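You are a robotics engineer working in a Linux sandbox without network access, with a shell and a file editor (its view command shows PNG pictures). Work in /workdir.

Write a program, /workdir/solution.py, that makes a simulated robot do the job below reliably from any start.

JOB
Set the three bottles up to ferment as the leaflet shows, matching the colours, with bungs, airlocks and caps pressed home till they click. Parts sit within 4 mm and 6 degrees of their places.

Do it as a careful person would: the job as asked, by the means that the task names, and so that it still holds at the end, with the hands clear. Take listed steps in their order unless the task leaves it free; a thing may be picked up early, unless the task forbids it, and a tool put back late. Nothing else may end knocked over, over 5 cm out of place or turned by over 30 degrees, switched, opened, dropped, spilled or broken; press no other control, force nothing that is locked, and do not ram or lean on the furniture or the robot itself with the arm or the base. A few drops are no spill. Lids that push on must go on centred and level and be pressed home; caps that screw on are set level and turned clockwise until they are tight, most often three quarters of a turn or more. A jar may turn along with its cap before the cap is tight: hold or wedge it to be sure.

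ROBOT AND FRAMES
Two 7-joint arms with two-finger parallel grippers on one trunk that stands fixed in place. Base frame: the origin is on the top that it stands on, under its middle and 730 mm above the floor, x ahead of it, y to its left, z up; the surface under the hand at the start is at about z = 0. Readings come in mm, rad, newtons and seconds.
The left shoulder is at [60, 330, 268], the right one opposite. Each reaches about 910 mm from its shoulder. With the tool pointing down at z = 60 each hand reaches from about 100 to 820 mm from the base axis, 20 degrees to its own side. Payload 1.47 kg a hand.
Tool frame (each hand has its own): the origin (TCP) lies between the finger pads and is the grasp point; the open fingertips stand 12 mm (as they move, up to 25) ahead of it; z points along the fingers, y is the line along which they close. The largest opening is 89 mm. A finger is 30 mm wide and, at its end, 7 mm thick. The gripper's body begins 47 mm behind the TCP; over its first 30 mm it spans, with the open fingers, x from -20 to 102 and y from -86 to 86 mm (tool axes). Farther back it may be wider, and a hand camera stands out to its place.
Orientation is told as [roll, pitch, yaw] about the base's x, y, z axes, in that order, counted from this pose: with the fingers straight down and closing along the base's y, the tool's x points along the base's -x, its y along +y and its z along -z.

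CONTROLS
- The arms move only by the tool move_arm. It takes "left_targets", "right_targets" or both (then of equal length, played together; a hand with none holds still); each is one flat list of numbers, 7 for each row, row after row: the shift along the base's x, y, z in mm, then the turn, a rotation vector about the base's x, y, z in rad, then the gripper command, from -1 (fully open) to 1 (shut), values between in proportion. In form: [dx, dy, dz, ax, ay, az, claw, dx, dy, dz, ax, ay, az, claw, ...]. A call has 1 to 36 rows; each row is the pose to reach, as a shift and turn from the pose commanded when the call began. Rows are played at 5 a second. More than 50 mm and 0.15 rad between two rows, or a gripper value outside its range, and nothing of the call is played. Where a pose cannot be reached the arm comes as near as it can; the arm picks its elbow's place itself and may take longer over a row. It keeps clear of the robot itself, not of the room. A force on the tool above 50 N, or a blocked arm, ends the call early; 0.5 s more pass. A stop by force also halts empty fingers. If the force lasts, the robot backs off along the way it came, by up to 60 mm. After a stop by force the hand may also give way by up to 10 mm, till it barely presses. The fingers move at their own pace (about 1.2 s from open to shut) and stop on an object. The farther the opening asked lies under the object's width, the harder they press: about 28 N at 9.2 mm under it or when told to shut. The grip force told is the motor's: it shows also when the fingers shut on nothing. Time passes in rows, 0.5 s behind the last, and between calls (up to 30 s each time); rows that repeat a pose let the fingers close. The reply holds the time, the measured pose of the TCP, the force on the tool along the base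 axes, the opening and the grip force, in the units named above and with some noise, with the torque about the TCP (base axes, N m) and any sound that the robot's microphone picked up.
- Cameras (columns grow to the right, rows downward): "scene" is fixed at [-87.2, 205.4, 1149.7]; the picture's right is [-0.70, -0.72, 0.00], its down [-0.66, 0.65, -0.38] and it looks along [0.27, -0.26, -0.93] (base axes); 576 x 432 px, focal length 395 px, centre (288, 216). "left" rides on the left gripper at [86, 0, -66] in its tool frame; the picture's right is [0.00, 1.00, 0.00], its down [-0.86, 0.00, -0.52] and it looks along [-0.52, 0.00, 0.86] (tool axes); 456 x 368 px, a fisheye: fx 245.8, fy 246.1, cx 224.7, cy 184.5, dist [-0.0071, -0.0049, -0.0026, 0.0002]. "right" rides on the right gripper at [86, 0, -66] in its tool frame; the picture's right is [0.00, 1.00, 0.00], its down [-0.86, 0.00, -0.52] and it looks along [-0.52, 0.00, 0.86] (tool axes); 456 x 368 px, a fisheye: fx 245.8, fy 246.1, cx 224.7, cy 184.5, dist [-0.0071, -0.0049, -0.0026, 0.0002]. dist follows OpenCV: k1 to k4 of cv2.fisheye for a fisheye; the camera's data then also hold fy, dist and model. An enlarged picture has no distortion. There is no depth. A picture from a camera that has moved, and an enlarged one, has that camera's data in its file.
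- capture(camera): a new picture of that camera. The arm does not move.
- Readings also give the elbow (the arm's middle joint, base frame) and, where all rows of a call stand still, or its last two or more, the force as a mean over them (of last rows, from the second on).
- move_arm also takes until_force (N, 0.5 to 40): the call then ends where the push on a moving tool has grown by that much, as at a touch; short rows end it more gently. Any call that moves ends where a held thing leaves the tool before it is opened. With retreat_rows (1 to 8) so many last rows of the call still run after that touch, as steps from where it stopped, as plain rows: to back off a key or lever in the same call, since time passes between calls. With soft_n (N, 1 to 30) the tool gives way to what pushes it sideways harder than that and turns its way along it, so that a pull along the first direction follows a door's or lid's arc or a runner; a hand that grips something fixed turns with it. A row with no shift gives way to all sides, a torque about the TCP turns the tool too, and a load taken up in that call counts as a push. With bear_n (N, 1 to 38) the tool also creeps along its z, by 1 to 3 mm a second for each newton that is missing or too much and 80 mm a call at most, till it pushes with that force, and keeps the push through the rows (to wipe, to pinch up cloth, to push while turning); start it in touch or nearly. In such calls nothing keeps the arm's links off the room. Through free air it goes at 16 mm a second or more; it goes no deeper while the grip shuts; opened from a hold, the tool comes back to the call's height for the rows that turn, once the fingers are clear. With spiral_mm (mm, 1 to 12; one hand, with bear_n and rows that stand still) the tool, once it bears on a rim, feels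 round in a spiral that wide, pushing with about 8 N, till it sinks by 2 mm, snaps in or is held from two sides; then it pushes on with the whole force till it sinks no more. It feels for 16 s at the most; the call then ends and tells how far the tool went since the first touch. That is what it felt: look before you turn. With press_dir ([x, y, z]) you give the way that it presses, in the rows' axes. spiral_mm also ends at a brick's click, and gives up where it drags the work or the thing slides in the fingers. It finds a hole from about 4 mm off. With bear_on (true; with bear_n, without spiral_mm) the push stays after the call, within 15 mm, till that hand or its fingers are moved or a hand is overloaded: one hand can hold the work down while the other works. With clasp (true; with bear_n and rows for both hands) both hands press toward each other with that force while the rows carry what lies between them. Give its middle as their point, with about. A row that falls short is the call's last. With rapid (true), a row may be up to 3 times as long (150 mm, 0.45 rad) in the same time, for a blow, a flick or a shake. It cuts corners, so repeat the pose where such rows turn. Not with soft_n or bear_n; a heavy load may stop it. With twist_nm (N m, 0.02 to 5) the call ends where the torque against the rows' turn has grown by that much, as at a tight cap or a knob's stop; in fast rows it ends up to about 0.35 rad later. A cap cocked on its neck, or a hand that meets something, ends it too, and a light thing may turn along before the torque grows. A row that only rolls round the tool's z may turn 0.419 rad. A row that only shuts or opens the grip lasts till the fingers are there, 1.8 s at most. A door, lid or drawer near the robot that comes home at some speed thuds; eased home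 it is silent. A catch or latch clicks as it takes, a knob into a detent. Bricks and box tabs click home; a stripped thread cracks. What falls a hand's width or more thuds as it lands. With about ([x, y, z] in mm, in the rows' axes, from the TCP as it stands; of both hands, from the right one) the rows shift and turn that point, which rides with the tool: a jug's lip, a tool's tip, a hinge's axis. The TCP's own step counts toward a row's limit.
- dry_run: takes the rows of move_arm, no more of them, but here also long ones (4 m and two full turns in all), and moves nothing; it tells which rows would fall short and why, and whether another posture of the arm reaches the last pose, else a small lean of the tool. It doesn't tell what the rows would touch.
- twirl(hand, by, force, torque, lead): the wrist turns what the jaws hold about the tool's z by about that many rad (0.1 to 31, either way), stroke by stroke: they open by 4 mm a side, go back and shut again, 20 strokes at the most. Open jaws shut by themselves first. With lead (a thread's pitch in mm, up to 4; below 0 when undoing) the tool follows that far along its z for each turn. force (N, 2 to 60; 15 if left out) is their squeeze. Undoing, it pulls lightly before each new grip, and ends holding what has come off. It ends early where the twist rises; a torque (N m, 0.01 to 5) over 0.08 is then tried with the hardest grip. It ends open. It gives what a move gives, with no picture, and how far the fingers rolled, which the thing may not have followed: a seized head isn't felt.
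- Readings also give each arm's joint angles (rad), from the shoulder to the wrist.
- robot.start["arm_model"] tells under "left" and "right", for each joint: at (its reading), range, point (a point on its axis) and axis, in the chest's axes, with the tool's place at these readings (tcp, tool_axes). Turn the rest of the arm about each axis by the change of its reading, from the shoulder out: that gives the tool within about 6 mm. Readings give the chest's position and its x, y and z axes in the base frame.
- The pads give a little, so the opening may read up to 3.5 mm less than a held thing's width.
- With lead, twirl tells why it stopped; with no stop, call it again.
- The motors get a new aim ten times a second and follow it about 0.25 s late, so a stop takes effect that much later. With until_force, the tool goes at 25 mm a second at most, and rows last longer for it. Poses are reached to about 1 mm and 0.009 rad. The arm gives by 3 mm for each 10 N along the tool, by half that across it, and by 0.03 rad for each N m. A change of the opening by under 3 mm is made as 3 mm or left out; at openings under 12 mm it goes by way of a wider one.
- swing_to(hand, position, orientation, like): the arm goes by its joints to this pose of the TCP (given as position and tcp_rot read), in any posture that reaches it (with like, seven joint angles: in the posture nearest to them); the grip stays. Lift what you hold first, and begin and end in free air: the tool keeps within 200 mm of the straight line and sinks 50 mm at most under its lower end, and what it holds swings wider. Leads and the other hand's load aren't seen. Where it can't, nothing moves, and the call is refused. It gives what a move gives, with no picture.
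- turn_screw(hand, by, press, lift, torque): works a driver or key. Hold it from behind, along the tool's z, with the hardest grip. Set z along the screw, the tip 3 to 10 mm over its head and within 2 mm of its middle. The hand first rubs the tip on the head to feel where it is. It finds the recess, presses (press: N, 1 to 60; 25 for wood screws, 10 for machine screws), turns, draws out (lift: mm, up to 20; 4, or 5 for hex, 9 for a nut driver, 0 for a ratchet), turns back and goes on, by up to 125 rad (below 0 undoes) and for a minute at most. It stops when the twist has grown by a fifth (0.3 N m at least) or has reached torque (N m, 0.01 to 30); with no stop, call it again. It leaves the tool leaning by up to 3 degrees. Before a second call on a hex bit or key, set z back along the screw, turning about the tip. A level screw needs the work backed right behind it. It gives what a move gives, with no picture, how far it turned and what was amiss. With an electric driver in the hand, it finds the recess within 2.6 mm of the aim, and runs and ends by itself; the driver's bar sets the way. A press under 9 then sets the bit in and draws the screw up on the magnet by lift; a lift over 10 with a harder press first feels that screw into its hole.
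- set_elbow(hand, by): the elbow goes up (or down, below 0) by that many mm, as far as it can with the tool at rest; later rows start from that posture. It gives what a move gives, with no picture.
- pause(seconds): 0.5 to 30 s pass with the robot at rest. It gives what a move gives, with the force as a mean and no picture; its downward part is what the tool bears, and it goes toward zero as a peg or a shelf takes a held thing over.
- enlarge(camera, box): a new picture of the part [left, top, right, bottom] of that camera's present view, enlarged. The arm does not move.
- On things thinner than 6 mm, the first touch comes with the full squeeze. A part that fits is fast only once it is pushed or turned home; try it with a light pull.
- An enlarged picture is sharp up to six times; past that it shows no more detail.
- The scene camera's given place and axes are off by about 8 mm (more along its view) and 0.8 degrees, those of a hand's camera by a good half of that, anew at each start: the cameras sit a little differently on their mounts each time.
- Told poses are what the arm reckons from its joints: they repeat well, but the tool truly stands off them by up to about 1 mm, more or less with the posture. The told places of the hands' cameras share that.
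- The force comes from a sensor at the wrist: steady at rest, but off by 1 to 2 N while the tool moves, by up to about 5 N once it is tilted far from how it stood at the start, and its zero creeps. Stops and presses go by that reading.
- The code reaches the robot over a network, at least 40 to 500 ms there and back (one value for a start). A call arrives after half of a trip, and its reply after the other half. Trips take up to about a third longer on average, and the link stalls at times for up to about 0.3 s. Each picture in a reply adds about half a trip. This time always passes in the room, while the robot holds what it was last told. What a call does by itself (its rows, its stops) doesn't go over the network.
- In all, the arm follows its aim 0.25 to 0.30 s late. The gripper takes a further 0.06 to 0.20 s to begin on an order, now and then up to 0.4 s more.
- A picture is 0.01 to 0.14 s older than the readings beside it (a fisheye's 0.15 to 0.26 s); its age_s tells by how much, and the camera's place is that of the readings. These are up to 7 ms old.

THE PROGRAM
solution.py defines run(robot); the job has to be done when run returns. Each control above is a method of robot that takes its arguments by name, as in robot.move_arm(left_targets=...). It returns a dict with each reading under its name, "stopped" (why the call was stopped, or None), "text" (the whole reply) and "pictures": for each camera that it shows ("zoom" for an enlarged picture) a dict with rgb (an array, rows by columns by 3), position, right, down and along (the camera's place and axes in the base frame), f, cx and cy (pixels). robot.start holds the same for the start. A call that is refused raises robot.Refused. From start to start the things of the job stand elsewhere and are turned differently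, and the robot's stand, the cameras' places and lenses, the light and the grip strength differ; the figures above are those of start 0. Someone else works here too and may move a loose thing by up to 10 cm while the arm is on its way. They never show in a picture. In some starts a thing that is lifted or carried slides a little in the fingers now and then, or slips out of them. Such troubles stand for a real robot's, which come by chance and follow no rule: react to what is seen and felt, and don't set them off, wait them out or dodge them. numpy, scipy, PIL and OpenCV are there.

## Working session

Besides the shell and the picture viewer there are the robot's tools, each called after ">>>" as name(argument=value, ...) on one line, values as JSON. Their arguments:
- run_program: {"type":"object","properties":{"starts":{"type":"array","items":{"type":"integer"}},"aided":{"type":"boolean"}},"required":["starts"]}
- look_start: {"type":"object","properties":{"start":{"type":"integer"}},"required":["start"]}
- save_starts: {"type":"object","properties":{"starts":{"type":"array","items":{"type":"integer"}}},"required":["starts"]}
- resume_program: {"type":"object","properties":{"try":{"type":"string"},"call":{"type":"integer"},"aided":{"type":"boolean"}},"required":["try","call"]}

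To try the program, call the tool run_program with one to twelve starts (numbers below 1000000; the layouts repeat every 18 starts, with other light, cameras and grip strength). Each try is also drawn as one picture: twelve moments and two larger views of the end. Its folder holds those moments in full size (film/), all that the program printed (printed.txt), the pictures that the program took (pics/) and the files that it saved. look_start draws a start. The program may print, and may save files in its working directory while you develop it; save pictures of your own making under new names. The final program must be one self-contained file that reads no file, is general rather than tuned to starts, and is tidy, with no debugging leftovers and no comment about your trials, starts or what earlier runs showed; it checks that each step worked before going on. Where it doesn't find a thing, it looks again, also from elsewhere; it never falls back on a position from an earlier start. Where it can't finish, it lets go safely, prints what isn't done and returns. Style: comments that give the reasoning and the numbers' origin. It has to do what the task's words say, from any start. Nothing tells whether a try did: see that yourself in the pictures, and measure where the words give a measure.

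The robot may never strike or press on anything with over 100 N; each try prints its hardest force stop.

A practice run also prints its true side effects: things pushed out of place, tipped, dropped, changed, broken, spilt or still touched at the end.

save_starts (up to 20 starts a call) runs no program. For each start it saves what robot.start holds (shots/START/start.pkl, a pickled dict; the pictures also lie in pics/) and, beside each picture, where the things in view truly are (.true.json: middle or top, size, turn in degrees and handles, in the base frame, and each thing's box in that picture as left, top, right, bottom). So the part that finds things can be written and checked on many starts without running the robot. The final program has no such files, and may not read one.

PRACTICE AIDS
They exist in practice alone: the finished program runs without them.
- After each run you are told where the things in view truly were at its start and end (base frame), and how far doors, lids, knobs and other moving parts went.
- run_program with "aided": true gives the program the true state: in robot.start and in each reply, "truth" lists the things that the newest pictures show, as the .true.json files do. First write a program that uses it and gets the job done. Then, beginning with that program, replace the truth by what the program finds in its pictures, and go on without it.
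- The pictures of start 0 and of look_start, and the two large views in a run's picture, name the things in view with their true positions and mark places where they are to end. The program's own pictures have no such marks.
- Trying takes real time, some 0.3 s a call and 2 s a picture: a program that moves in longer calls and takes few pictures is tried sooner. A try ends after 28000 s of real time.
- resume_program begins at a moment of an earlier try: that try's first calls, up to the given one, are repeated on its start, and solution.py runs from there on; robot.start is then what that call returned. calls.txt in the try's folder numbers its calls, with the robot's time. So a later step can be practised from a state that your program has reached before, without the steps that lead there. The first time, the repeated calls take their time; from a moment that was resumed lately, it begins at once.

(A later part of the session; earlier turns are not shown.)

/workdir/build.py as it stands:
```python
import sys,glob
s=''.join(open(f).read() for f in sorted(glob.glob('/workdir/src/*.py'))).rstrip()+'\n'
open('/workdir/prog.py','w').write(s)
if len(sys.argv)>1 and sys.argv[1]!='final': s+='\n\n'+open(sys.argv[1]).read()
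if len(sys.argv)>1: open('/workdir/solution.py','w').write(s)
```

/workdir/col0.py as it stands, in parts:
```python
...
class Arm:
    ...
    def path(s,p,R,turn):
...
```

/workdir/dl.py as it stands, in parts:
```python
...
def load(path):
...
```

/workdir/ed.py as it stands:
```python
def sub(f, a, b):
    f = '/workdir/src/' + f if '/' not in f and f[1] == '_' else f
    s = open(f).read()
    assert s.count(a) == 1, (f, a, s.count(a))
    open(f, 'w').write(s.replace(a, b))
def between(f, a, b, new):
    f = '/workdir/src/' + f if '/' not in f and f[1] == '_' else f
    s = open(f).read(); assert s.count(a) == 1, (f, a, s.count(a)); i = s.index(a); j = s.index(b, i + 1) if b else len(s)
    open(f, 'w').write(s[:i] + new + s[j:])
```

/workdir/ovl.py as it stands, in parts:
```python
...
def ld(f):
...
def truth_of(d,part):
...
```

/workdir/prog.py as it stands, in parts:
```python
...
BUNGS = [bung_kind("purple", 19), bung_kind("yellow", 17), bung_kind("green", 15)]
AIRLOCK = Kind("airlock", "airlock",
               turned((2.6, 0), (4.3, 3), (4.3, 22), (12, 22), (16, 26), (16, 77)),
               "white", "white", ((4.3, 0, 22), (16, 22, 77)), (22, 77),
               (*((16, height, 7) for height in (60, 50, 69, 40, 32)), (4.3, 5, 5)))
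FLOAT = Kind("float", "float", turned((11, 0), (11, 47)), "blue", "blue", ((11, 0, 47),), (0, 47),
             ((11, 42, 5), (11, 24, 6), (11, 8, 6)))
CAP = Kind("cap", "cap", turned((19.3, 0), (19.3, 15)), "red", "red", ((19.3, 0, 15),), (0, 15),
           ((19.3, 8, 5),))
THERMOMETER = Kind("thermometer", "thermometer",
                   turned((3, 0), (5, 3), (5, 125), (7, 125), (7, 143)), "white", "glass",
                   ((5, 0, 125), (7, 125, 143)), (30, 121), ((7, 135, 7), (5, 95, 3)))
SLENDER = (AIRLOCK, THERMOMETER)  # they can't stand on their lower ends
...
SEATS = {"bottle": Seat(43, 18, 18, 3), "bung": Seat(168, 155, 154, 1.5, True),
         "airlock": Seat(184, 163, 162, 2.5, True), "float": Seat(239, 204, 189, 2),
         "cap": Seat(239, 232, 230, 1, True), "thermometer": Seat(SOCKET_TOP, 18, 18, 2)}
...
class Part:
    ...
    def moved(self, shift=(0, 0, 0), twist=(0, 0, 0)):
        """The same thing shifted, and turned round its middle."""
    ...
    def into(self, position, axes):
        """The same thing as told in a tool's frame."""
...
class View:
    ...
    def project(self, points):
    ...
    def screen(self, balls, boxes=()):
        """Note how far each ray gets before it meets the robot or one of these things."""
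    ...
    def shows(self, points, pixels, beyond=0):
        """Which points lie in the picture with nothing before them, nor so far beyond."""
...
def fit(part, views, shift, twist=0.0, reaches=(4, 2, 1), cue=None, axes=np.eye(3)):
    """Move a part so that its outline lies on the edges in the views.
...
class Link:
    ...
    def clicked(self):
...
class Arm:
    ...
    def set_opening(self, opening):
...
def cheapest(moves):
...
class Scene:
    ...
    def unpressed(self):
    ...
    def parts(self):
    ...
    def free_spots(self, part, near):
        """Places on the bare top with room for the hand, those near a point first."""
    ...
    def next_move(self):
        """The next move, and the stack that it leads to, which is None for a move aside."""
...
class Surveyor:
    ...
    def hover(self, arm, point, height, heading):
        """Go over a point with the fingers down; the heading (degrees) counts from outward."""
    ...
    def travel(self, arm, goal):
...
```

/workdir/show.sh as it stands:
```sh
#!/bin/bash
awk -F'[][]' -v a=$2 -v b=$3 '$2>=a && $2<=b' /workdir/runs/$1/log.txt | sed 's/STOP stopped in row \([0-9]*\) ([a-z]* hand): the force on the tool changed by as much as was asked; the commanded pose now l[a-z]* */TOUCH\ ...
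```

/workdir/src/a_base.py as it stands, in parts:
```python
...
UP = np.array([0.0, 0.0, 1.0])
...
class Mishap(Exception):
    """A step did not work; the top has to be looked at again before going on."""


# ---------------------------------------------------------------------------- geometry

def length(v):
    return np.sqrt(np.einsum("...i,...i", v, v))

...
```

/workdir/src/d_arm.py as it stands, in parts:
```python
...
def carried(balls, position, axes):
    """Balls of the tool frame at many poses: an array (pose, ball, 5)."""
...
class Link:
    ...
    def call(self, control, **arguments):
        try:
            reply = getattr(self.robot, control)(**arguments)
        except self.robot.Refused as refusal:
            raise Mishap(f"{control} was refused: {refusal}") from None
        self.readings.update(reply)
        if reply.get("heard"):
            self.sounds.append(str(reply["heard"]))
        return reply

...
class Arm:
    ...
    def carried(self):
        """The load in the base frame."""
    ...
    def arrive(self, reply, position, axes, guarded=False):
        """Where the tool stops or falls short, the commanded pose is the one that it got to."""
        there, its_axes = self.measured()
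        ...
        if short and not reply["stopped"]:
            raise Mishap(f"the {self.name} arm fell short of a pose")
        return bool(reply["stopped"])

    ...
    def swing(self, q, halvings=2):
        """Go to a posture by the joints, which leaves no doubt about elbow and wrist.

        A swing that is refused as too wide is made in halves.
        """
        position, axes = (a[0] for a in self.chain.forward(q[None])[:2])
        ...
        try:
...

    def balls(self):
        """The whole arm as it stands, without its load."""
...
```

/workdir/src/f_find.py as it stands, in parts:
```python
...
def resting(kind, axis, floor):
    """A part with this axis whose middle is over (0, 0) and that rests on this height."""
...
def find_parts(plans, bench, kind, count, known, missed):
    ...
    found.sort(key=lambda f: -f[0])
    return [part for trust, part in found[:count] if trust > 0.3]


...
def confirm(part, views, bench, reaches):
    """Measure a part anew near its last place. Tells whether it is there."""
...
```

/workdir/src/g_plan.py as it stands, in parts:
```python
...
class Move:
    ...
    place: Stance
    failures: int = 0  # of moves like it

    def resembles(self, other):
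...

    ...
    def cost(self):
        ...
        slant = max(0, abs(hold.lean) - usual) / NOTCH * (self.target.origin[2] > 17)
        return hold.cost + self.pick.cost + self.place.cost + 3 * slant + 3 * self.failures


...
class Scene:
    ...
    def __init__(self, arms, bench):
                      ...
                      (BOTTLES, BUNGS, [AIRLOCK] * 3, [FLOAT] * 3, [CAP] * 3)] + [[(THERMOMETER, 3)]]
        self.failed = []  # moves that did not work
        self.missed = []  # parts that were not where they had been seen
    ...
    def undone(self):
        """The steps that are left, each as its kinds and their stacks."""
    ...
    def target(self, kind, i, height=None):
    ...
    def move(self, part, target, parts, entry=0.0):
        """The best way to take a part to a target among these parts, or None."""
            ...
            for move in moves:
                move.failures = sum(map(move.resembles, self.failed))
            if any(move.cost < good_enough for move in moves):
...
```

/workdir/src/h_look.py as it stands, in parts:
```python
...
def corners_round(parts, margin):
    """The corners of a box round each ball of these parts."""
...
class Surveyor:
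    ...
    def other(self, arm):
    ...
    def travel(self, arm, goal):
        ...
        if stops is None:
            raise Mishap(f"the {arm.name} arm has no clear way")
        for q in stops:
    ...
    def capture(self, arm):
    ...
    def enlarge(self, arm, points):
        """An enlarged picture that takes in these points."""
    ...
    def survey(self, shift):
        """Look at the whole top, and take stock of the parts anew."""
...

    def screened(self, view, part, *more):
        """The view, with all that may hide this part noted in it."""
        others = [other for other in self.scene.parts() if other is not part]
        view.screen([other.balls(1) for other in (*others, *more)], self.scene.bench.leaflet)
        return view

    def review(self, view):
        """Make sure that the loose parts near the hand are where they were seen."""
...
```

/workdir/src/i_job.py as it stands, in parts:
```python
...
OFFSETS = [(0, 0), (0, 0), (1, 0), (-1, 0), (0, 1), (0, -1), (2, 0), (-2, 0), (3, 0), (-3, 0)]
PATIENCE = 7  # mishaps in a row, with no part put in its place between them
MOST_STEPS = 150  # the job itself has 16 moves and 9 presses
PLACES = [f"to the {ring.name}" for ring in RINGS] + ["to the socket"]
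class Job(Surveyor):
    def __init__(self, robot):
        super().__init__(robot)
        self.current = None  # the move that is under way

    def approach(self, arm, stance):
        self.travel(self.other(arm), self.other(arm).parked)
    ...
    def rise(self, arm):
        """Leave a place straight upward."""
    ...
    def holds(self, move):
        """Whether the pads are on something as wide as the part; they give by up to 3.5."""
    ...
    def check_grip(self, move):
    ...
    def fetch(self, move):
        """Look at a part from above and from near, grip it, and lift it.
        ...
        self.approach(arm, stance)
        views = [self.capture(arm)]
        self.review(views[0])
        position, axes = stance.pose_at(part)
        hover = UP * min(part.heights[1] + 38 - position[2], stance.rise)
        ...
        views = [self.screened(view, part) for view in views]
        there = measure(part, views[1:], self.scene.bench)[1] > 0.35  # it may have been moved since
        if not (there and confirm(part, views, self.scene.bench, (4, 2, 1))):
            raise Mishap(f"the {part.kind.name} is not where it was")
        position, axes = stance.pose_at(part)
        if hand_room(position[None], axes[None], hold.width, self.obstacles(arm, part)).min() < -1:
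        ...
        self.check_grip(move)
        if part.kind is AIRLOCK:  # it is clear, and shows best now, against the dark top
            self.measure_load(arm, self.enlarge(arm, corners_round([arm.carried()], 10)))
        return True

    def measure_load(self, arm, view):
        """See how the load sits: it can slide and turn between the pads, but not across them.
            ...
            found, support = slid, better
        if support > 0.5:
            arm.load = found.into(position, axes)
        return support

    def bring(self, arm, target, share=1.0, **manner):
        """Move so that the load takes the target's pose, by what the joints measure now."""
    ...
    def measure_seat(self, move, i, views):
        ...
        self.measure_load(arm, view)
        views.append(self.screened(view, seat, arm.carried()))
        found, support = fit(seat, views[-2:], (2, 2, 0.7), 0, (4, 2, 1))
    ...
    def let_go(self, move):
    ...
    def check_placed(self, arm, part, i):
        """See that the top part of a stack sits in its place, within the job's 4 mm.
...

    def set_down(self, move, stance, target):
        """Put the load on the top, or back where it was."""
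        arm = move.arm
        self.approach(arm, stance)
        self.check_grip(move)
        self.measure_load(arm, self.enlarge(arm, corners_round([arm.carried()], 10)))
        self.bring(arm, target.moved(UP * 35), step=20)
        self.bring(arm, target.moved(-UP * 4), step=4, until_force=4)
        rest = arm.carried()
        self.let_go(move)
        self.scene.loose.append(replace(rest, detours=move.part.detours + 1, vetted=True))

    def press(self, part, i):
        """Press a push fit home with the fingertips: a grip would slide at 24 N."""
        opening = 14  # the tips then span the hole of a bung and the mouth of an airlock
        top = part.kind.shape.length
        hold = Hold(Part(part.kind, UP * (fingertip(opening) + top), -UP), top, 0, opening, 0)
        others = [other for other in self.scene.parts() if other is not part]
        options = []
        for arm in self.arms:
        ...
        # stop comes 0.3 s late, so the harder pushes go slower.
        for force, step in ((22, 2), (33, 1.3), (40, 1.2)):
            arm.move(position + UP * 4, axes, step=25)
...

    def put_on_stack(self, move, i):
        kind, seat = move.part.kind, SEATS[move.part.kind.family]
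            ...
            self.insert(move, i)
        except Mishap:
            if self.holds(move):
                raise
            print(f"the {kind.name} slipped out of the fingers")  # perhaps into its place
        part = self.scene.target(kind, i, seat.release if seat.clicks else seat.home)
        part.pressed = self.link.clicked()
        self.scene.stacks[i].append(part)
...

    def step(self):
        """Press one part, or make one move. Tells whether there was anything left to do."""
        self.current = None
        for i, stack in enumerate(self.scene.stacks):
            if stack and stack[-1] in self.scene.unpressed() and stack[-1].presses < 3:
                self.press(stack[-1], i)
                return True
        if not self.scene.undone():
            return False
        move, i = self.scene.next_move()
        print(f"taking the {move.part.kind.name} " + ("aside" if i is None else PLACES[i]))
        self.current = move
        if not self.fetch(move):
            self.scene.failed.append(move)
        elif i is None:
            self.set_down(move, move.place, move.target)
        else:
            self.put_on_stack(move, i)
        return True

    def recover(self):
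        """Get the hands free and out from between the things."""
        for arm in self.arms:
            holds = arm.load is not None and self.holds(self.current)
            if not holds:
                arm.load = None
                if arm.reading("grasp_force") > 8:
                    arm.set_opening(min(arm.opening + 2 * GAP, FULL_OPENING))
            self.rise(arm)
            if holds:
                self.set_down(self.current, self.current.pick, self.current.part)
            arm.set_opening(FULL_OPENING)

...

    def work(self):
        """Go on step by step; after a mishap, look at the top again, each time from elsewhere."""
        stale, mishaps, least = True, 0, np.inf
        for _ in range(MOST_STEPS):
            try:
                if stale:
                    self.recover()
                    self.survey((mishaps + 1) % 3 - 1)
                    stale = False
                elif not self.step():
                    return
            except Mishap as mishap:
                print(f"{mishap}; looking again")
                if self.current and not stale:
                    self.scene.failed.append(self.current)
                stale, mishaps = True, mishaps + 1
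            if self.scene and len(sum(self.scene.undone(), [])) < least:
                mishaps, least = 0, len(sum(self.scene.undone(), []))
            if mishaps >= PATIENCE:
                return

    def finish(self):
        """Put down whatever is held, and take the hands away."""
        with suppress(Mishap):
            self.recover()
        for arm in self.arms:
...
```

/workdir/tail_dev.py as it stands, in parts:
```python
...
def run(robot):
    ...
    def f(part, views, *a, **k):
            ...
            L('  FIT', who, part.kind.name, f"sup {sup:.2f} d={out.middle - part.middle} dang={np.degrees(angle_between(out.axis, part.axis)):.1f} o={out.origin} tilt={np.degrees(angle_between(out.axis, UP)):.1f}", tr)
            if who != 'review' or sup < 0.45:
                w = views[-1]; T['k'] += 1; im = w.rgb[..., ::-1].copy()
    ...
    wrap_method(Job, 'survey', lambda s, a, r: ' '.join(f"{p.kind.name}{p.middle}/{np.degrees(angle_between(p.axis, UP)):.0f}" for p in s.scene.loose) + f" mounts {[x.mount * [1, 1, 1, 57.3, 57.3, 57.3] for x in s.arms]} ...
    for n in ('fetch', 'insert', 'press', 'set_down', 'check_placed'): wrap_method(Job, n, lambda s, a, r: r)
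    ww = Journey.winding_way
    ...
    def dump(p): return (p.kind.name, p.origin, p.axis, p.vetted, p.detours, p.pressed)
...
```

```bash
cd /workdir; ./show.sh 020_start215 448 482 200; ls runs/020_start215/ov | awk -F_ '$1>=455 && $1<=482' | grep jpg | tr '\n' ' '; cat mont.py
```

```text
[448] FIT measure_load airlock sup 0.92 d=[ 0.8 -0.4 0.1] dang=0.0 o=[581.6 92.4 141.6] tilt=89.9 | vs airlock [ 0.4 -0.7 0.7] tilt 90
[448] FIT measure_load airlock sup 0.92 d=[ 0.9 -0.8 0.6] dang=0.4 o=[581.7 92. 142.4] tilt=90.3 | vs airlock [ 0.5 -1.1 1.2] tilt 90
[449] L move [ -0.3 0.8 -90.6] at [563.6 151.9 68.2] w=32.0 g=24.6 F=[-0.9, 0.6, 0.5] 
[450] L move [ -0.1 -0.3 -38.8] uf=4 at [563.6 151.1 33.1] w=32.0 g=24.5 F=[-0.8, 0.7, 1.2] TOUCH10 
[452] L move [ 0. 0. 125.9] at [562.8 151. 159.1] w=40.8 g=0.1 F=[-1.0, 0.9, 0.6] 
[452] == set_down 11s None
[452] == next_move 0s left airlock [570.2 129.6 15.8] -> 1 [390.8 99.8 201.5] cost 7.7 head/tilt [array([-73., 45.]), array([-165., -45.])] contact 60 hc 0.0
[453] L swing to [560.3 162.1 126.1] at [560.4 162.7 126.6] w=40.8 g=0.0 F=[0.4, 0.3, 0.2] 
[455] FIT review airlock sup 0.82 d=[ 0. 0.8 -0.1] dang=0.1 o=[581.5 93.6 15.9] tilt=90.0 | vs airlock [ 0.2 0.4 -0.1] tilt 91
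[455] FIT review airlock sup 0.95 d=[ 0.2 0.8 -5. ] dang=6.6 o=[581.3 93.7 15.1] tilt=96.5 | vs airlock [ 0.4 0.4 -5.2] tilt 91
[456] L move [ -0. 0.7 -56.2] rot 0.2 at [560.1 162.4 70.1] w=40.8 g=0.0 F=[0.0, 0.7, -0.2] 
[457] FIT fetch airlock sup 0.97 d=[ 0.1 -0.2 0.1] dang=0.1 o=[581.5 93.4 16.1] tilt=90.0 | vs airlock [0.3 0.2 0.1] tilt 91
[457] FIT fetch airlock sup 0.99 d=[ 0.1 -0.2 1. ] dang=1.2 o=[581.5 93.3 17.7] tilt=91.2 | vs airlock [0.3 0.2 0.8] tilt 91
[457] FIT fetch airlock sup 0.89 d=[ 0. -0. -0.] dang=0.0 o=[581.5 93.5 16. ] tilt=90.0 | vs airlock [ 0.3 0.3 -0. ] tilt 91
[457] FIT fetch airlock sup 0.89 d=[ 0.1 -0.2 0. ] dang=1.3 o=[581.5 93.4 16.8] tilt=91.3 | vs airlock [ 0.3 0.2 -0.1] tilt 91
[458] L move [ 0.1 -0. -41.5] uf=6 at [560.2 163. 28.4] w=40.8 g=0.0 F=[0.2, 0.3, 0.0] 
[459] L move [0. 0. 0.] at [560.1 163. 28.5] w=32.0 g=22.4 F=[0.1, 0.2, 0.4] 
[460] L move [ 0. 0. 97.7] at [559.7 162.9 126. ] w=32.0 g=23.4 F=[0.4, 0.3, -0.4] 
[461] FIT measure_load airlock sup 0.63 d=[-0.3 -0.1 -0. ] dang=0.0 o=[580.6 93.2 113.3] tilt=89.9 | vs airlock [ 1.4 -5.9 35.4] tilt 42
[461] FIT measure_load airlock sup 0.70 d=[-0.2 -1.1 -2.7] dang=1.2 o=[580.6 92.2 109.9] tilt=88.6 | vs airlock [ 1.5 -7. 32.8] tilt 42
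[461] == fetch 9s True
[462] L swing to [560.3 163.6 126.7] at [560.2 163.7 126.2] w=32.0 g=23.3 F=[-0.9, 0.7, 0.3] 
[463] L swing to [378.9 96.7 327.2] at [379. 96.7 327.2] w=32.0 g=22.9 F=[-0.7, 0.8, 0.4] 
[464] L swing to [378.8 96.6 327.2] at [378.6 96.3 327.1] w=32.0 g=22.8 F=[1.6, -1.7, 0.4] 
[465] L move [0. 0. 0.] at [378.8 96.6 326.8] w=32.0 g=22.5 F=[1.7, -1.7, 0.4] 
[466] FIT measure_load airlock sup 0.55 d=[ 0.3 0.2 -0.2] dang=0.0 o=[391.3 100.2 253.8] tilt=0.2 | vs airlock [-32.8 -8.8 -6.7] tilt 48
[466] FIT measure_load airlock sup 0.61 d=[ 2.3 0.6 -0. ] dang=1.7 o=[394.4 100.9 254.1] tilt=1.8 | vs airlock [-30.8 -8.4 -6.5] tilt 48
[466] FIT measure_seat yellow bung sup 0.75 d=[ 0.1 -0.7 -0.3] dang=0.0 o=[390.9 99.1 153.7] tilt=0.0 | vs yellow bung [ 0.9 0.1 -0.3] tilt 0
[467] L move [ -0.4 -1.1 -57.8] at [378.3 95.9 269.1] w=32.0 g=23.7 F=[1.6, -1.8, 0.3] 
[468] FIT measure_load airlock sup 0.56 d=[-0.1 0. -0.1] dang=0.0 o=[390.7 99.5 196. ] tilt=0.2 | vs airlock [-33.5 -8.4 -6.5] tilt 48
[468] FIT measure_load airlock sup 0.64 d=[ 2.2 0.9 -2.7] dang=2.6 o=[391.3 99.8 193.5] tilt=2.5 | vs airlock [-31.2 -7.5 -9. ] tilt 48
[468] FIT measure_seat yellow bung sup 0.78 d=[-0.1 0.1 0.1] dang=0.0 o=[390.8 99.2 154.1] tilt=0.0 | vs yellow bung [0.8 0.2 0.1] tilt 0
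[469] L move [ 0.1 -0.3 -8. ] at [378.5 95.7 261.9] w=32.0 g=23.2 F=[1.6, -1.8, 0.8] 
[470] L move [ 0. 0. -29.8] uf=5 at [378.6 95.1 231.9] w=32.0 g=23.2 F=[1.7, -1.8, 0.7] 
[470] == insert 13s None
[472] L move [ 0. 0. 95.7] at [378. 94.9 327.4] w=40.8 g=0.0 F=[1.6, -1.8, 0.7] 
[473] FIT check_placed airlock sup 0.23 d=[-1.2 0.4 -5.2] dang=0.0 o=[389.6 99.7 157.8] tilt=0.0 | vs yellow bung [-0.4 0.7 27.3] tilt 0
[474] L swing to [390.8 99.3 340. ] at [390.7 98.6 339.9] w=40.8 g=0.1 F=[-0.9, 1.0, 0.8] 
[476] FIT check_placed airlock sup 0.31 d=[-0.6 -0.2 -6.2] dang=0.0 o=[390.2 99. 156.8] tilt=0.0 | vs yellow bung [ 0.2 0. 26.3] tilt 0
[477] L swing to [390.8 99.2 340. ] at [390.7 99.2 340.4] w=40.8 g=0.0 F=[-0.8, 0.6, 0.6] 
[479] FIT check_placed airlock sup 0.36 d=[-0.7 -0.2 -7.2] dang=7.5 o=[395. 100.6 156.1] tilt=7.5 | vs yellow bung [ 0.1 0.1 25.3] tilt 0
[480] L swing to [390.8 99.2 340. ] at [390.7 99. 340.2] w=41.1 g=0.1 F=[-0.6, 0.8, 1.0] 
[482] FIT check_placed airlock sup 0.35 d=[-0.8 0. -7.2] dang=6.9 o=[394.6 99.3 156.1] tilt=6.9 | vs yellow bung [-0. 0.3 25.3] tilt 0
[482] MISHAP in check_placed the airlock is not in its place
457_fetch_airlock.jpg 457_fetch_airlock_b.jpg 461_e_load_airlock.jpg 461_e_load_airlock_b.jpg 466_e_load_airlock.jpg 466_e_load_airlock_b.jpg 466_e_seat_bung.jpg 468_e_load_airlock.jpg 468_e_load_airlock_b.jpg 468_e_seat_bung.jpg 473_placed_airlock.jpg 476_placed_airlock.jpg 479_placed_airlock.jpg 482_placed_airlock.jpg import sys, cv2, numpy as np, glob, os
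def mont(files,out,cols=3,size=456):
    ims=[]
    for f in files:
        im=cv2.imread(f) if isinstance(f,str) else f
        s=size/max(im.shape[:2]); im=cv2.resize(im,None,fx=s,fy=s,interpolation=cv2.INTER_AREA if s<1 else cv2.INTER_CUBIC)
        c=np.zeros((size,size,3),np.uint8); c[:im.shape[0],:im.shape[1]]=im[:size,:size]
        if isinstance(f,str): cv2.putText(c,os.path.basename(f)[:-4],(3,14),0,0.5,(0,255,255),1)
        ims.append(c)
    while len(ims)%cols: ims.append(np.zeros_like(ims[0]))
    cv2.imwrite(out,np.vstack([np.hstack(ims[i:i+cols]) for i in range(0,len(ims),cols)]))
if __name__=='__main__':
    mont(sys.argv[4:],sys.argv[1],int(sys.argv[2]),int(sys.argv[3]))
```

```bash
cd /workdir; d=runs/020_start215/ov; python3 mont.py v/m.png 3 380 $d/457_fetch_airlock.jpg $d/461_e_load_airlock.jpg $d/466_e_load_airlock.jpg $d/468_e_load_airlock.jpg $d/473_placed_airlock.jpg $d/448_e_load_airlock.jpg; ./show.sh 020_start215 425 447 170 | grep -v FIT
```

```text
[426] L move [ 0. 0. 91.5] at [396.7 215.2 327.1] w=40.8 g=0.1 F=[-1.0, 1.8, -0.3] 
[427] == check_placed 1s None
[429] L swing to [390.6 204.8 307. ] at [390.3 204.6 306.7] w=13.9 g=0.0 F=[-1.1, 0.6, 0.1] 
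[430] L move [ -0. 0. -38.] at [390.6 205.2 269.2] w=13.9 g=0.0 F=[-0.8, 0.7, 0.6] 
[431] L move [ 0. 0. -38.] uf=22 at [391.6 204.2 264.6] w=13.9 g=0.0 F=[-0.8, 0.6, 0.4] TOUCH11 HEARD snap
[432] L move [ 0. 0. 42.4] at [390.7 205. 308. ] w=13.9 g=0.1 F=[-0.8, 0.7, 0.5] 
[432] == press 6s None
[432] == next_move 28s left airlock [264.8 13.3 16. ] -> None [570. 130. 16.] cost 2.6 head/tilt [array([-180., 0.]), array([-73., 0.])] contact 60 hc 0.0
[434] L swing to [286.5 13.4 330. ] at [286.2 13.6 330.8] w=40.8 g=0.0 F=[-0.8, 0.8, 0.5] 
[435] L swing to [286.4 13.4 122. ] at [286.6 12.9 121.9] w=41.1 g=0.1 F=[-0.9, 0.9, 0.8] 
[438] L move [ -0. 1.5 -52.2] rot 2.3 at [286.3 15.2 69.9] w=40.8 g=0.1 F=[-1.0, 0.7, 0.3] 
[440] L move [ -0.4 0.4 -36.3] rot 0.2 uf=6 at [285.4 15. 33.2] w=40.8 g=0.0 F=[-1.2, 0.6, 0.5] 
[441] L move [0. 0. 0.] at [285.8 15.5 33.3] w=32.0 g=24.8 F=[-0.9, 1.0, 0.8] 
[442] L move [ 0. 0. 88.6] at [286.2 14.9 122.3] w=32.0 g=24.5 F=[-0.8, 0.9, 0.2] 
[443] == fetch 23s True
[444] L swing to [286.9 15.2 330. ] at [286.9 15.4 330.1] w=32.0 g=24.4 F=[-0.8, 0.7, 0.0] 
[445] L swing to [563.7 150.6 330. ] at [563.9 151.7 330.2] w=32.0 g=24.2 F=[-0.5, 0.7, 0.2] 
[446] L swing to [563.7 150.6 159. ] at [564. 150.7 159.1] w=32.0 g=23.9 F=[-1.1, 0.7, 0.6] 
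[447] L move [0. 0. 0.] at [563.8 150.8 159. ] w=32.0 g=24.4 F=[-1.0, 0.7, 0.4] 
```

View /workdir/v/m.png

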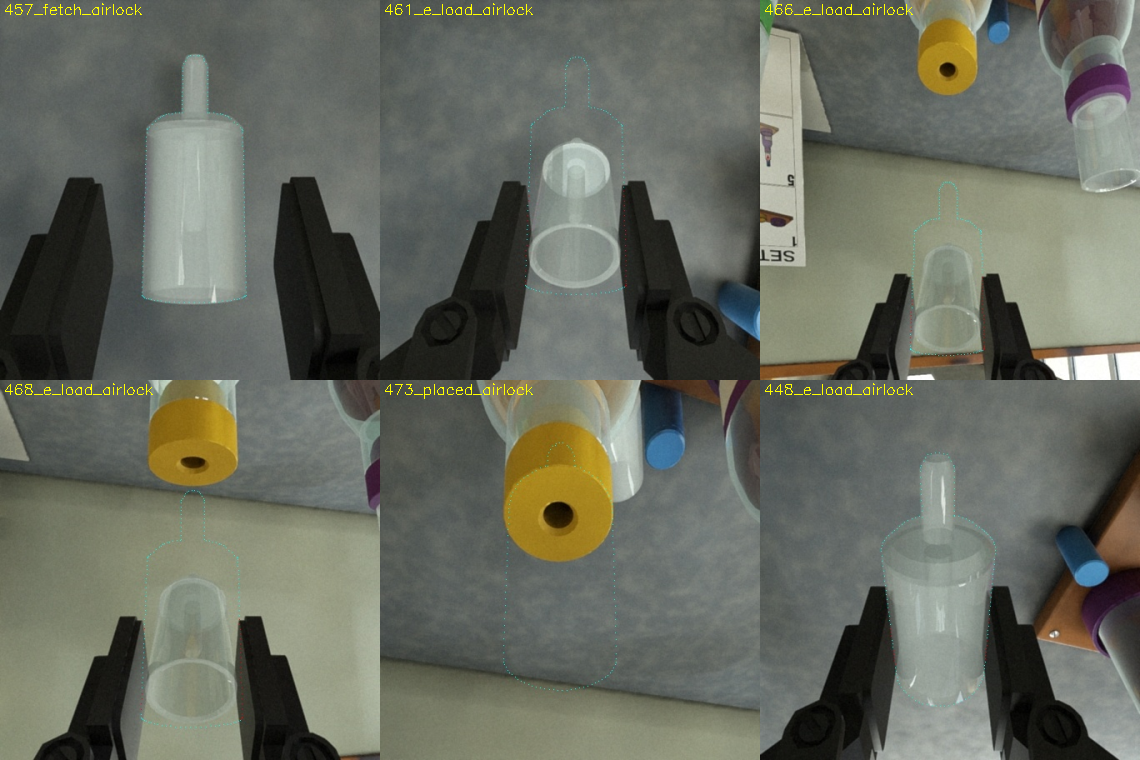

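```bash
cd /workdir; python3 build.py; cat > t17.py <<'E'
from ovl import *
import collections
runs=sys.argv[2:]; R=collections.defaultdict(list)
for f in sorted(sum((glob.glob(f'runs/{r}/ov/*{sys.argv[1]}*.pkl') for r in runs),[])):
    d=ld(f); out,s=fit(d['part'],d['views'],*d['a'],**d['k'])
    e=np.linalg.norm(out.middle-truth_of(d,out)[0]) if d['truth'] else -1
    key=os.path.basename(f)[:-4].split('_',1)[1].removesuffix('_b'); call=f.split('/')[1][9:]+':'+os.path.basename(f).split('_')[0]
    R[key].append((call,s,e))
for k,v in sorted(R.items()):
    best={}
    for c,s,e in v:
        if c not in best or s>best[c][0]: best[c]=(s,e)
    o=sorted((s,e,c) for c,(s,e) in best.items())
    print(k,len(o),'median %.2f'%np.median([x[0] for x in o]),' '.join(f"{c}={s:.2f}/{e:.0f}" for s,e,c in o[:7]))
E
export OMP_NUM_THREADS=1; python3 t17.py _ '020_*' | cut -c1-220
```

```text
e_load_airlock 71 median 0.88 215:461=0.19/35 215:468=0.21/35 215:466=0.22/35 200:121=0.49/1 200:118=0.51/1 215:361=0.65/2 0:370=0.66/1
e_load_bottle 32 median 0.92 202:144=0.81/1 0:209=0.82/1 202:146=0.83/2 215:124=0.84/1 215:122=0.85/1 200:249=0.86/2 0:207=0.86/1
e_load_bung 31 median 0.90 215:250=0.67/1 200:315=0.68/2 200:342=0.73/2 202:191=0.74/1 200:371=0.75/1 215:223=0.76/3 202:242=0.78/1
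e_load_cap 39 median 0.86 205:883=0.73/1 205:881=0.78/1 215:645=0.80/2 0:511=0.81/0 202:450=0.82/1 202:478=0.82/1 0:504=0.83/0
e_load_float 30 median 0.94 215:579=0.77/2 215:581=0.85/2 200:524=0.88/1 215:599=0.90/2 205:752=0.90/1 205:754=0.90/1 200:549=0.91/1
e_load_thermometer 10 median 0.92 215:741=0.80/1 215:743=0.83/1 0:589=0.87/2 0:591=0.88/2 202:555=0.91/2 202:557=0.93/1 200:969=0.94/1
e_seat_airlock 67 median 0.85 0:428=0.66/1 0:448=0.66/1 215:645=0.68/1 200:549=0.71/1 202:504=0.71/1 202:506=0.74/1 200:547=0.74/1
e_seat_bottle 31 median 0.97 0:227=0.78/1 200:373=0.87/1 200:317=0.88/1 0:233=0.90/1 200:371=0.91/1 0:229=0.92/1 215:223=0.93/1
e_seat_bung 34 median 0.89 215:466=0.75/1 215:420=0.76/1 0:310=0.76/1 215:422=0.77/1 0:312=0.78/1 215:468=0.78/1 202:354=0.78/0
e_seat_ring 32 median 0.66 202:167=0.45/99 202:165=0.46/122 200:251=0.56/95 0:209=0.57/99 200:249=0.59/95 0:207=0.60/122 202:123=0.62/97
e_seat_socket 10 median 0.97 205:911=0.78/76 205:909=0.78/76 200:971=0.85/76 200:969=0.88/76 0:591=0.97/77 0:589=0.98/77 202:557=0.98/77
fetch_airlock 27 median 0.96 205:668=0.58/3 200:393=0.74/1 200:114=0.78/1 205:118=0.79/1 0:136=0.82/1 202:324=0.86/0 0:361=0.92/1
fetch_bottle 18 median 0.91 205:240=0.27/102 202:158=0.80/1 215:171=0.81/1 202:138=0.83/1 205:178=0.86/1 215:139=0.86/1 200:282=0.87/2
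fetch_bung 15 median 1.00 0:249=0.94/1 215:217=0.98/1 200:364=0.99/1 215:194=0.99/1 205:381=0.99/1 200:336=0.99/1 205:356=1.00/1
fetch_cap 18 median 0.99 200:621=0.00/74 200:566=0.89/1 200:906=0.95/1 0:532=0.96/1 215:666=0.96/1 200:592=0.97/0 0:555=0.98/2
fetch_float 15 median 0.98 200:499=0.92/2 200:518=0.93/2 202:421=0.94/1 215:572=0.96/2 215:592=0.97/1 215:615=0.97/1 202:378=0.98/1
fetch_thermometer 5 median 0.77 200:963=0.73/2 0:583=0.76/2 215:735=0.77/1 202:547=0.79/2 205:903=0.80/1
placed_airlock 19 median 0.74 215:473=0.23/27 215:476=0.31/26 0:348=0.34/1 215:482=0.35/25 215:479=0.36/25 0:377=0.50/2 200:487=0.69/2
placed_bottle 17 median 0.78 215:129=0.49/5 205:318=0.56/3 200:297=0.65/1 202:172=0.65/1 215:132=0.70/2 215:187=0.71/1 202:151=0.72/1
placed_bung 15 median 0.95 200:378=0.83/1 215:257=0.88/2 205:371=0.88/1 215:230=0.89/1 215:207=0.90/1 200:325=0.90/1 200:352=0.94/1
placed_cap 15 median 0.99 200:580=0.85/2 202:455=0.95/2 202:485=0.96/1 215:653=0.96/1 205:889=0.96/1 0:486=0.99/0 215:720=0.99/2
placed_float 15 median 0.48 205:715=0.42/1 0:454=0.44/2 205:759=0.45/1 200:555=0.47/1 0:433=0.47/1 215:629=0.47/2 202:415=0.47/2
placed_thermometer 6 median 0.70 215:751=0.68/3 0:596=0.69/3 200:978=0.70/3 205:919=0.70/2 202:562=0.71/3 205:916=0.71/3
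review_float 1 median 0.40 215:242=0.40/2
```

```bash
cd /workdir; d=runs/020_start; python3 mont.py v/m.png 4 300 ${d}0/ov/348_placed_airlock.jpg ${d}0/ov/377_placed_airlock.jpg ${d}200/ov/487_placed_airlock.jpg ${d}215/ov/479_placed_airlock.jpg ${d}205/ov/715_placed_float.jpg ${d}215/ov/129_placed_bottle.jpg ${d}200/ov/121_e_load_airlock.jpg ${d}205/ov/668_fetch_airlock.jpg
```

```text
(no output)
```

View /workdir/v/m.png

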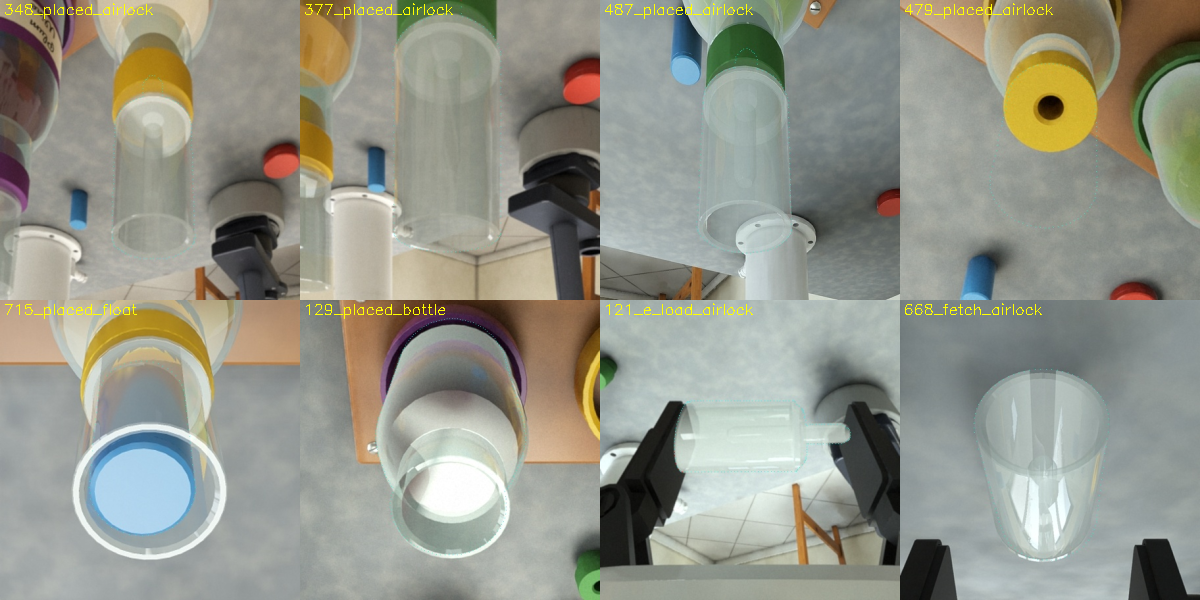

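```bash
cd /workdir; cat > t18.py <<'E'
from ovl import *
for f in sorted(glob.glob('runs/020_*/ov/*placed_airlock.pkl')):
    d=ld(f); r=[]
    for cue in ('white','glass'):
        out,s=fit(d['part'],d['views'],*d['a'],cue=cue); r.append(f"{cue} {s:.2f} {np.linalg.norm(out.middle-d['part'].middle):.1f}")
    print(f[14:-19],*r,end=' | ')
E
export OMP_NUM_THREADS=1; python3 t18.py
```

```text
0/ov/317 white 0.75 1.3 glass 0.82 1.3 | 0/ov/348 white 0.34 0.9 glass 0.50 4.7 | 0/ov/377 white 0.50 1.4 glass 0.66 1.0 | 200/ov/408 white 0.87 1.0 glass 0.87 0.9 | 200/ov/437 white 0.77 1.0 glass 0.78 1.2 | 200/ov/487 white 0.69 0.3 glass 0.72 0.4 | 202/ov/280 white 0.98 0.7 glass 0.97 0.7 | 202/ov/312 white 0.92 1.1 glass 0.91 1.1 | 202/ov/361 white 0.69 0.5 glass 0.64 1.0 | 205/ov/431 white 0.70 1.0 glass 0.75 0.8 | 205/ov/459 white 0.79 0.8 glass 0.81 1.6 | 205/ov/683 white 0.97 1.0 glass 0.99 1.0 | 215/ov/377 white 0.76 1.4 glass 0.72 1.4 | 215/ov/427 white 0.84 1.3 glass 0.82 1.1 | 215/ov/473 white 0.23 5.4 glass 0.27 5.4 | 215/ov/476 white 0.31 6.3 glass 0.32 5.3 | 215/ov/479 white 0.36 7.2 glass 0.37 6.3 | 215/ov/482 white 0.35 7.2 glass 0.36 6.3 | 215/ov/554 white 0.74 1.1 glass 0.70 0.9 | 
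```

```bash
cd /workdir; cat > e1.py <<'E'
from ed import *
sub('a_base.py','''before going on."""

''','''before going on."""


class Blocked(Mishap):
    """An arm could not go where it was to go; nothing on the top has changed."""

''')
sub('d_arm.py','raise Mishap(f"{control} was refused','raise Blocked(f"{control} was refused')
sub('d_arm.py','raise Mishap(f"the {self.name} arm fell short','raise Blocked(f"the {self.name} arm fell short')
sub('d_arm.py','''        A swing that is refused as too wide is made in halves.
''','''        A swing that is refused, as too wide or too near the robot, is made in halves. A
        quarter of one is so short that a straight move takes the same path.
''')
sub('d_arm.py','''        except Mishap:
            if not halvings:
                raise
            self.swing((self.posture + q) / 2, halvings - 1)
            self.swing(q, halvings - 1)
''','''        except Blocked:
            if halvings:
                self.swing((self.posture + q) / 2, halvings - 1)
                self.swing(q, halvings - 1)
            else:
                self.move(position, axes, step=20)
''')
sub('h_look.py','raise Mishap(f"the {arm.name} arm has no clear way")','raise Blocked(f"the {arm.name} arm has no clear way")')
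sub('f_find.py','''    return [part for trust, part in found[:count] if trust > 0.3]''','''    least = 0.2 if kind.rim == "glass" else 0.3  # from afar, much of a glass outline is lost
    return [part for trust, part in found[:count] if trust > least]''')
between('h_look.py','    def review(self, view):',None,'''    def miss(self, part):
        self.scene.missed.append(part)
        raise Mishap(f"the {part.kind.name} is not where it was")

    def review(self, arm):
        """Make sure that the loose parts near the hand are where they were seen.

        Gives the picture. A part that doesn't show well in it is looked at enlarged.
        """
        view, bench = self.capture(arm), self.scene.bench
        for part in self.scene.loose:
            points = part.balls(0)[:, :3]
            pixels = view.project(points)
            if (length((part.middle - arm.position)[:2]) < 230 and view.holds(pixels, 30).all()
                    and self.screened(view, part).shows(points, pixels).all()
                    and not confirm(part, [view], bench, (6, 3, 1.5))):
                close = self.screened(self.enlarge(arm, corners_round([part], 15)), part)
                if not confirm(part, [close], bench, (8, 4, 2)):
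                    self.miss(part)
        return view
''')
sub('h_look.py','''        view.screen([other.balls(1) for other in (*others, *more)], self.scene.bench.leaflet)
''','''        others += [view.arm.carried()] if view.arm.load else []
        view.screen([other.balls(1) for other in others], self.scene.bench.leaflet)
''')
sub('h_look.py','def screened(self, view, part, *more):','def screened(self, view, part):')
sub('i_job.py','self.screened(view, seat, arm.carried())','self.screened(view, seat)')
sub('i_job.py','''        views = [self.capture(arm)]
        self.review(views[0])
''','''        views = [self.review(arm)]
''')
sub('i_job.py','''[1] > 0.35  # it may have been moved since
        if not (there and confirm(part, views, self.scene.bench, (4, 2, 1))):
            raise Mishap(f"the {part.kind.name} is not where it was")
''','''[1] > 0.4  # it may have been moved since
        if not (there and confirm(part, views, self.scene.bench, (4, 2, 1))):
            self.miss(part)
''')
sub('i_job.py','''        if part.kind is AIRLOCK:  # it is clear, and shows best now, against the dark top
            self.measure_load(arm, self.enlarge(arm, corners_round([arm.carried()], 10)))
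        return True
''','''        self.measure_load(arm, self.enlarge(arm, corners_round([arm.carried()], 10)))
        return True
''')
sub('i_job.py','''        if support > 0.5:
            arm.load = found.into(position, axes)
        return support
''','''        if support < 0.35:  # stray edges alone give 0.2
            raise Mishap(f"the {load.kind.name} has shifted in the fingers")
        if support > 0.45:
            arm.load = found.into(position, axes)
''')
between('i_job.py','    def set_down(self','    def press(','''    def set_down(self, move, stance, target):
        """Lower the load till it rests, and let it go."""
        arm = move.arm
        for height, step in ((35, 20), (-4, 4)):
            if self.bring(arm, target.moved(UP * height), step=step, until_force=4):
                break
        rest = arm.carried()
        self.let_go(move)
        self.scene.loose.append(replace(rest, detours=move.part.detours + 1, vetted=True))

    def put_aside(self, move):
        arm = move.arm
        self.approach(arm, move.place)
        self.check_grip(move)
        self.review(arm)
        self.measure_load(arm, self.enlarge(arm, corners_round([arm.carried()], 10)))
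        self.set_down(move, move.target)

''')
sub('i_job.py','def set_down(self, move, stance, target):','def set_down(self, move, target):')
sub('i_job.py','            self.set_down(move, move.place, move.target)','            self.put_aside(move)')
sub('i_job.py','''                self.set_down(self.current, self.current.pick, self.current.part)
''','''                self.approach(arm, self.current.pick)
                self.set_down(self.current, self.current.part)
''')
sub('i_job.py','            self.scene.failed.append(move)\n','            self.scene.failed.append((move, 3))\n')
between('i_job.py','    def work(self):','    def finish(','''    def work(self):
        """Go on step by step; after a mishap, look at the top again, each time from elsewhere."""
        upset, stale, mishaps, least = False, True, 0, np.inf
        for _ in range(MOST_STEPS):
            try:
                if upset:
                    self.recover()
                    upset = False
                if stale:
                    self.survey((mishaps + 1) % 3 - 1)
                    stale = False
                elif not self.step():
                    return
            except Mishap as mishap:
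                print(mishap)
                blocked = isinstance(mishap, Blocked)
                if self.current and not (upset or stale):  # a slip says little against a move
                    self.scene.failed.append((self.current, 9 if blocked else 3))
                upset, stale, mishaps = True, stale or not blocked, mishaps + 1
            if self.scene and len(sum(self.scene.undone(), [])) < least:
                mishaps, least = 0, len(sum(self.scene.undone(), []))
            if mishaps >= PATIENCE:
                return

''')
sub('i_job.py','PATIENCE = 7 ','PATIENCE = 10 ')
sub('g_plan.py','    failures: int = 0  # of moves like it','    penalty: float = 0.0  # for moves like it that did not work')
sub('g_plan.py','+ 3 * self.failures','+ self.penalty')
sub('g_plan.py','move.failures = sum(map(move.resembles, self.failed))','move.penalty = sum(cost for other, cost in self.failed if move.resembles(other))')
sub('g_plan.py','self.failed = []  # moves that did not work','self.failed = []  # moves that did not work, each with its penalty')
E
python3 e1.py && python3 build.py && python3 -c "import prog"; grep -n "def press" -A40 src/i_job.py | grep -n "until_force" 
```

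```text
24:215-            arm.move(position - UP * 34, step=step, until_force=force)
```

```bash
cd /workdir; cat > e2.py <<'E'
from ed import *
sub('i_job.py','''        self.current = None  # the move that is under way
''','''        self.current = None  # the move that is under way
        self.doubted = None  # the stack at which a step has begun and not ended well
''')
between('i_job.py','        for force, step in ((22, 2)','    def put_on_stack(','''        felt = False
        for force, step in ((22, 2), (33, 1.3), (40, 1.2)):
            arm.move(position + UP * 4, axes, step=25)
            self.link.sounds.clear()
            felt |= arm.move(position - UP * 34, step=step, until_force=force)
            part.pressed = self.link.clicked()
            if part.pressed or not felt:
                break
        part.presses += 1
        self.rise(arm)
        if part.pressed:
            part.origin[2] = SEATS[part.kind.family].home
        elif felt:
            print(f"the {part.kind.name} did not click")
            self.check_placed(arm, part, i)
        else:
            self.scene.stacks[i].remove(part)
            raise Mishap(f"the {part.kind.name} is not in its place")

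    def recheck(self, i):
        """Look whether the top part of a stack is still there."""
        for part in self.scene.stacks[i][-1:]:
            arm = min(self.arms, key=lambda arm: length(arm.chain.foot - part.origin))
            self.travel(self.other(arm), self.other(arm).parked)
            self.hover(arm, part.origin, 340, 0)
            self.check_placed(arm, part, i)

''')
between('i_job.py','    def step(self):','    def recover(','''    def step(self):
        """Press one part, or make one move. Tells whether there was anything left to do."""
        self.current = None
        if self.doubted is not None:
            self.recheck(self.doubted)
            self.doubted = None
        for i, stack in enumerate(self.scene.stacks):
            if stack and stack[-1] in self.scene.unpressed() and stack[-1].presses < 3:
                self.doubted = i
                self.press(stack[-1], i)
                self.doubted = None
                return True
        if not self.scene.undone():
            return False
        move, i = self.scene.next_move()
        print(f"taking the {move.part.kind.name} " + ("aside" if i is None else PLACES[i]))
        self.current = move
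        if not self.fetch(move):
            self.scene.failed.append((move, 3))
        elif i is None:
            self.put_aside(move)
        else:
            self.doubted = i
            self.put_on_stack(move, i)
            self.doubted = None
        return True

''')
sub('/workdir/build.py',"s+='\\n\\n'+open(sys.argv[1]).read()","s+=''.join('\\n\\n'+open(f).read() for f in sys.argv[1:])")
sub('/workdir/tail_dev.py',"if who != 'review' or sup < 0.45:","if who != 'review' or sup < 0.55:")
sub('/workdir/tail_dev.py',"for n in ('fetch', 'insert', 'press', 'set_down', 'check_placed')","for n in ('fetch', 'insert', 'press', 'put_aside', 'set_down', 'check_placed', 'recover')")
E
python3 e2.py
cat > tail_exp.py <<'E'
def _run(robot):
    j = Job(robot); j.survey(0); S = j.scene; shots = []
    def look(part, label):
        arm = min(j.arms, key=lambda a: length(a.chain.foot - part.origin)); arm.set_opening(60)
        j.travel(j.other(arm), j.other(arm).parked)
        for h in (-130, -45, 45, 130):
            try: j.hover(arm, part.origin, 150 if part.kind is not THERMOMETER else 200, h)
            except Mishap as e: print(e); continue
            v = j.enlarge(arm, corners_round([part], 12))
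            shots.append((label, part.kind.name, part.origin, part.axis, v.picture, arm.mount, arm.grey))
        pickle.dump(shots, open('shots.pkl', 'wb'))
    def put(part, turns):
        S.memo.clear(); best = []
        for spot in S.free_spots(part, part.middle):
            rests = S.rests(part, spot, turns)
            if turns == 1 and part.kind not in SLENDER: rests = [resting(part.kind, s * r.axis, 0).moved(spot) for r in rests for s in (1, -1)]
            best += [m for m in (S.move(part, r, S.parts()) for r in rests) if m]
            if len(best) > 2: break
        m = cheapest(best); print(part.kind.name, turns, m and round(m.cost, 1))
        j.current = m
        if m and j.fetch(m): j.put_aside(m); return S.loose[-1]
    def pick(kind, k): return sorted((p for p in S.loose if p.kind is kind and not p.detours), key=lambda p: length(p.middle - [380, 100, 0]))[k]
    for kind, seq in ((FLOAT, (1,)), (FLOAT, (1, 2)), (CAP, (1, 2)), (BUNGS[0], (1,)), (BUNGS[1], (1, 2)), (THERMOMETER, (1,))):
        try:
            p = pick(kind, 0)
            if len(seq) == 2: look(p, 0)
            for t in seq:
                p = put(p, t)
                if p is None: break
                look(p, t)
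        except Mishap as e:
            print('MISHAP', e); j.recover()
    j.recover()
    j.step = lambda: None
    Job.step.__get__(j)
    import types
    try: 
        S.next_move = lambda: (_ for _ in ()).throw(Mishap('end')); Job.step(j)
    except Mishap: pass
    j.survey(0)
E
python3 build.py tail_dev.py tail_exp.py; python3 -c "import solution"
```

```text
(no output)
```

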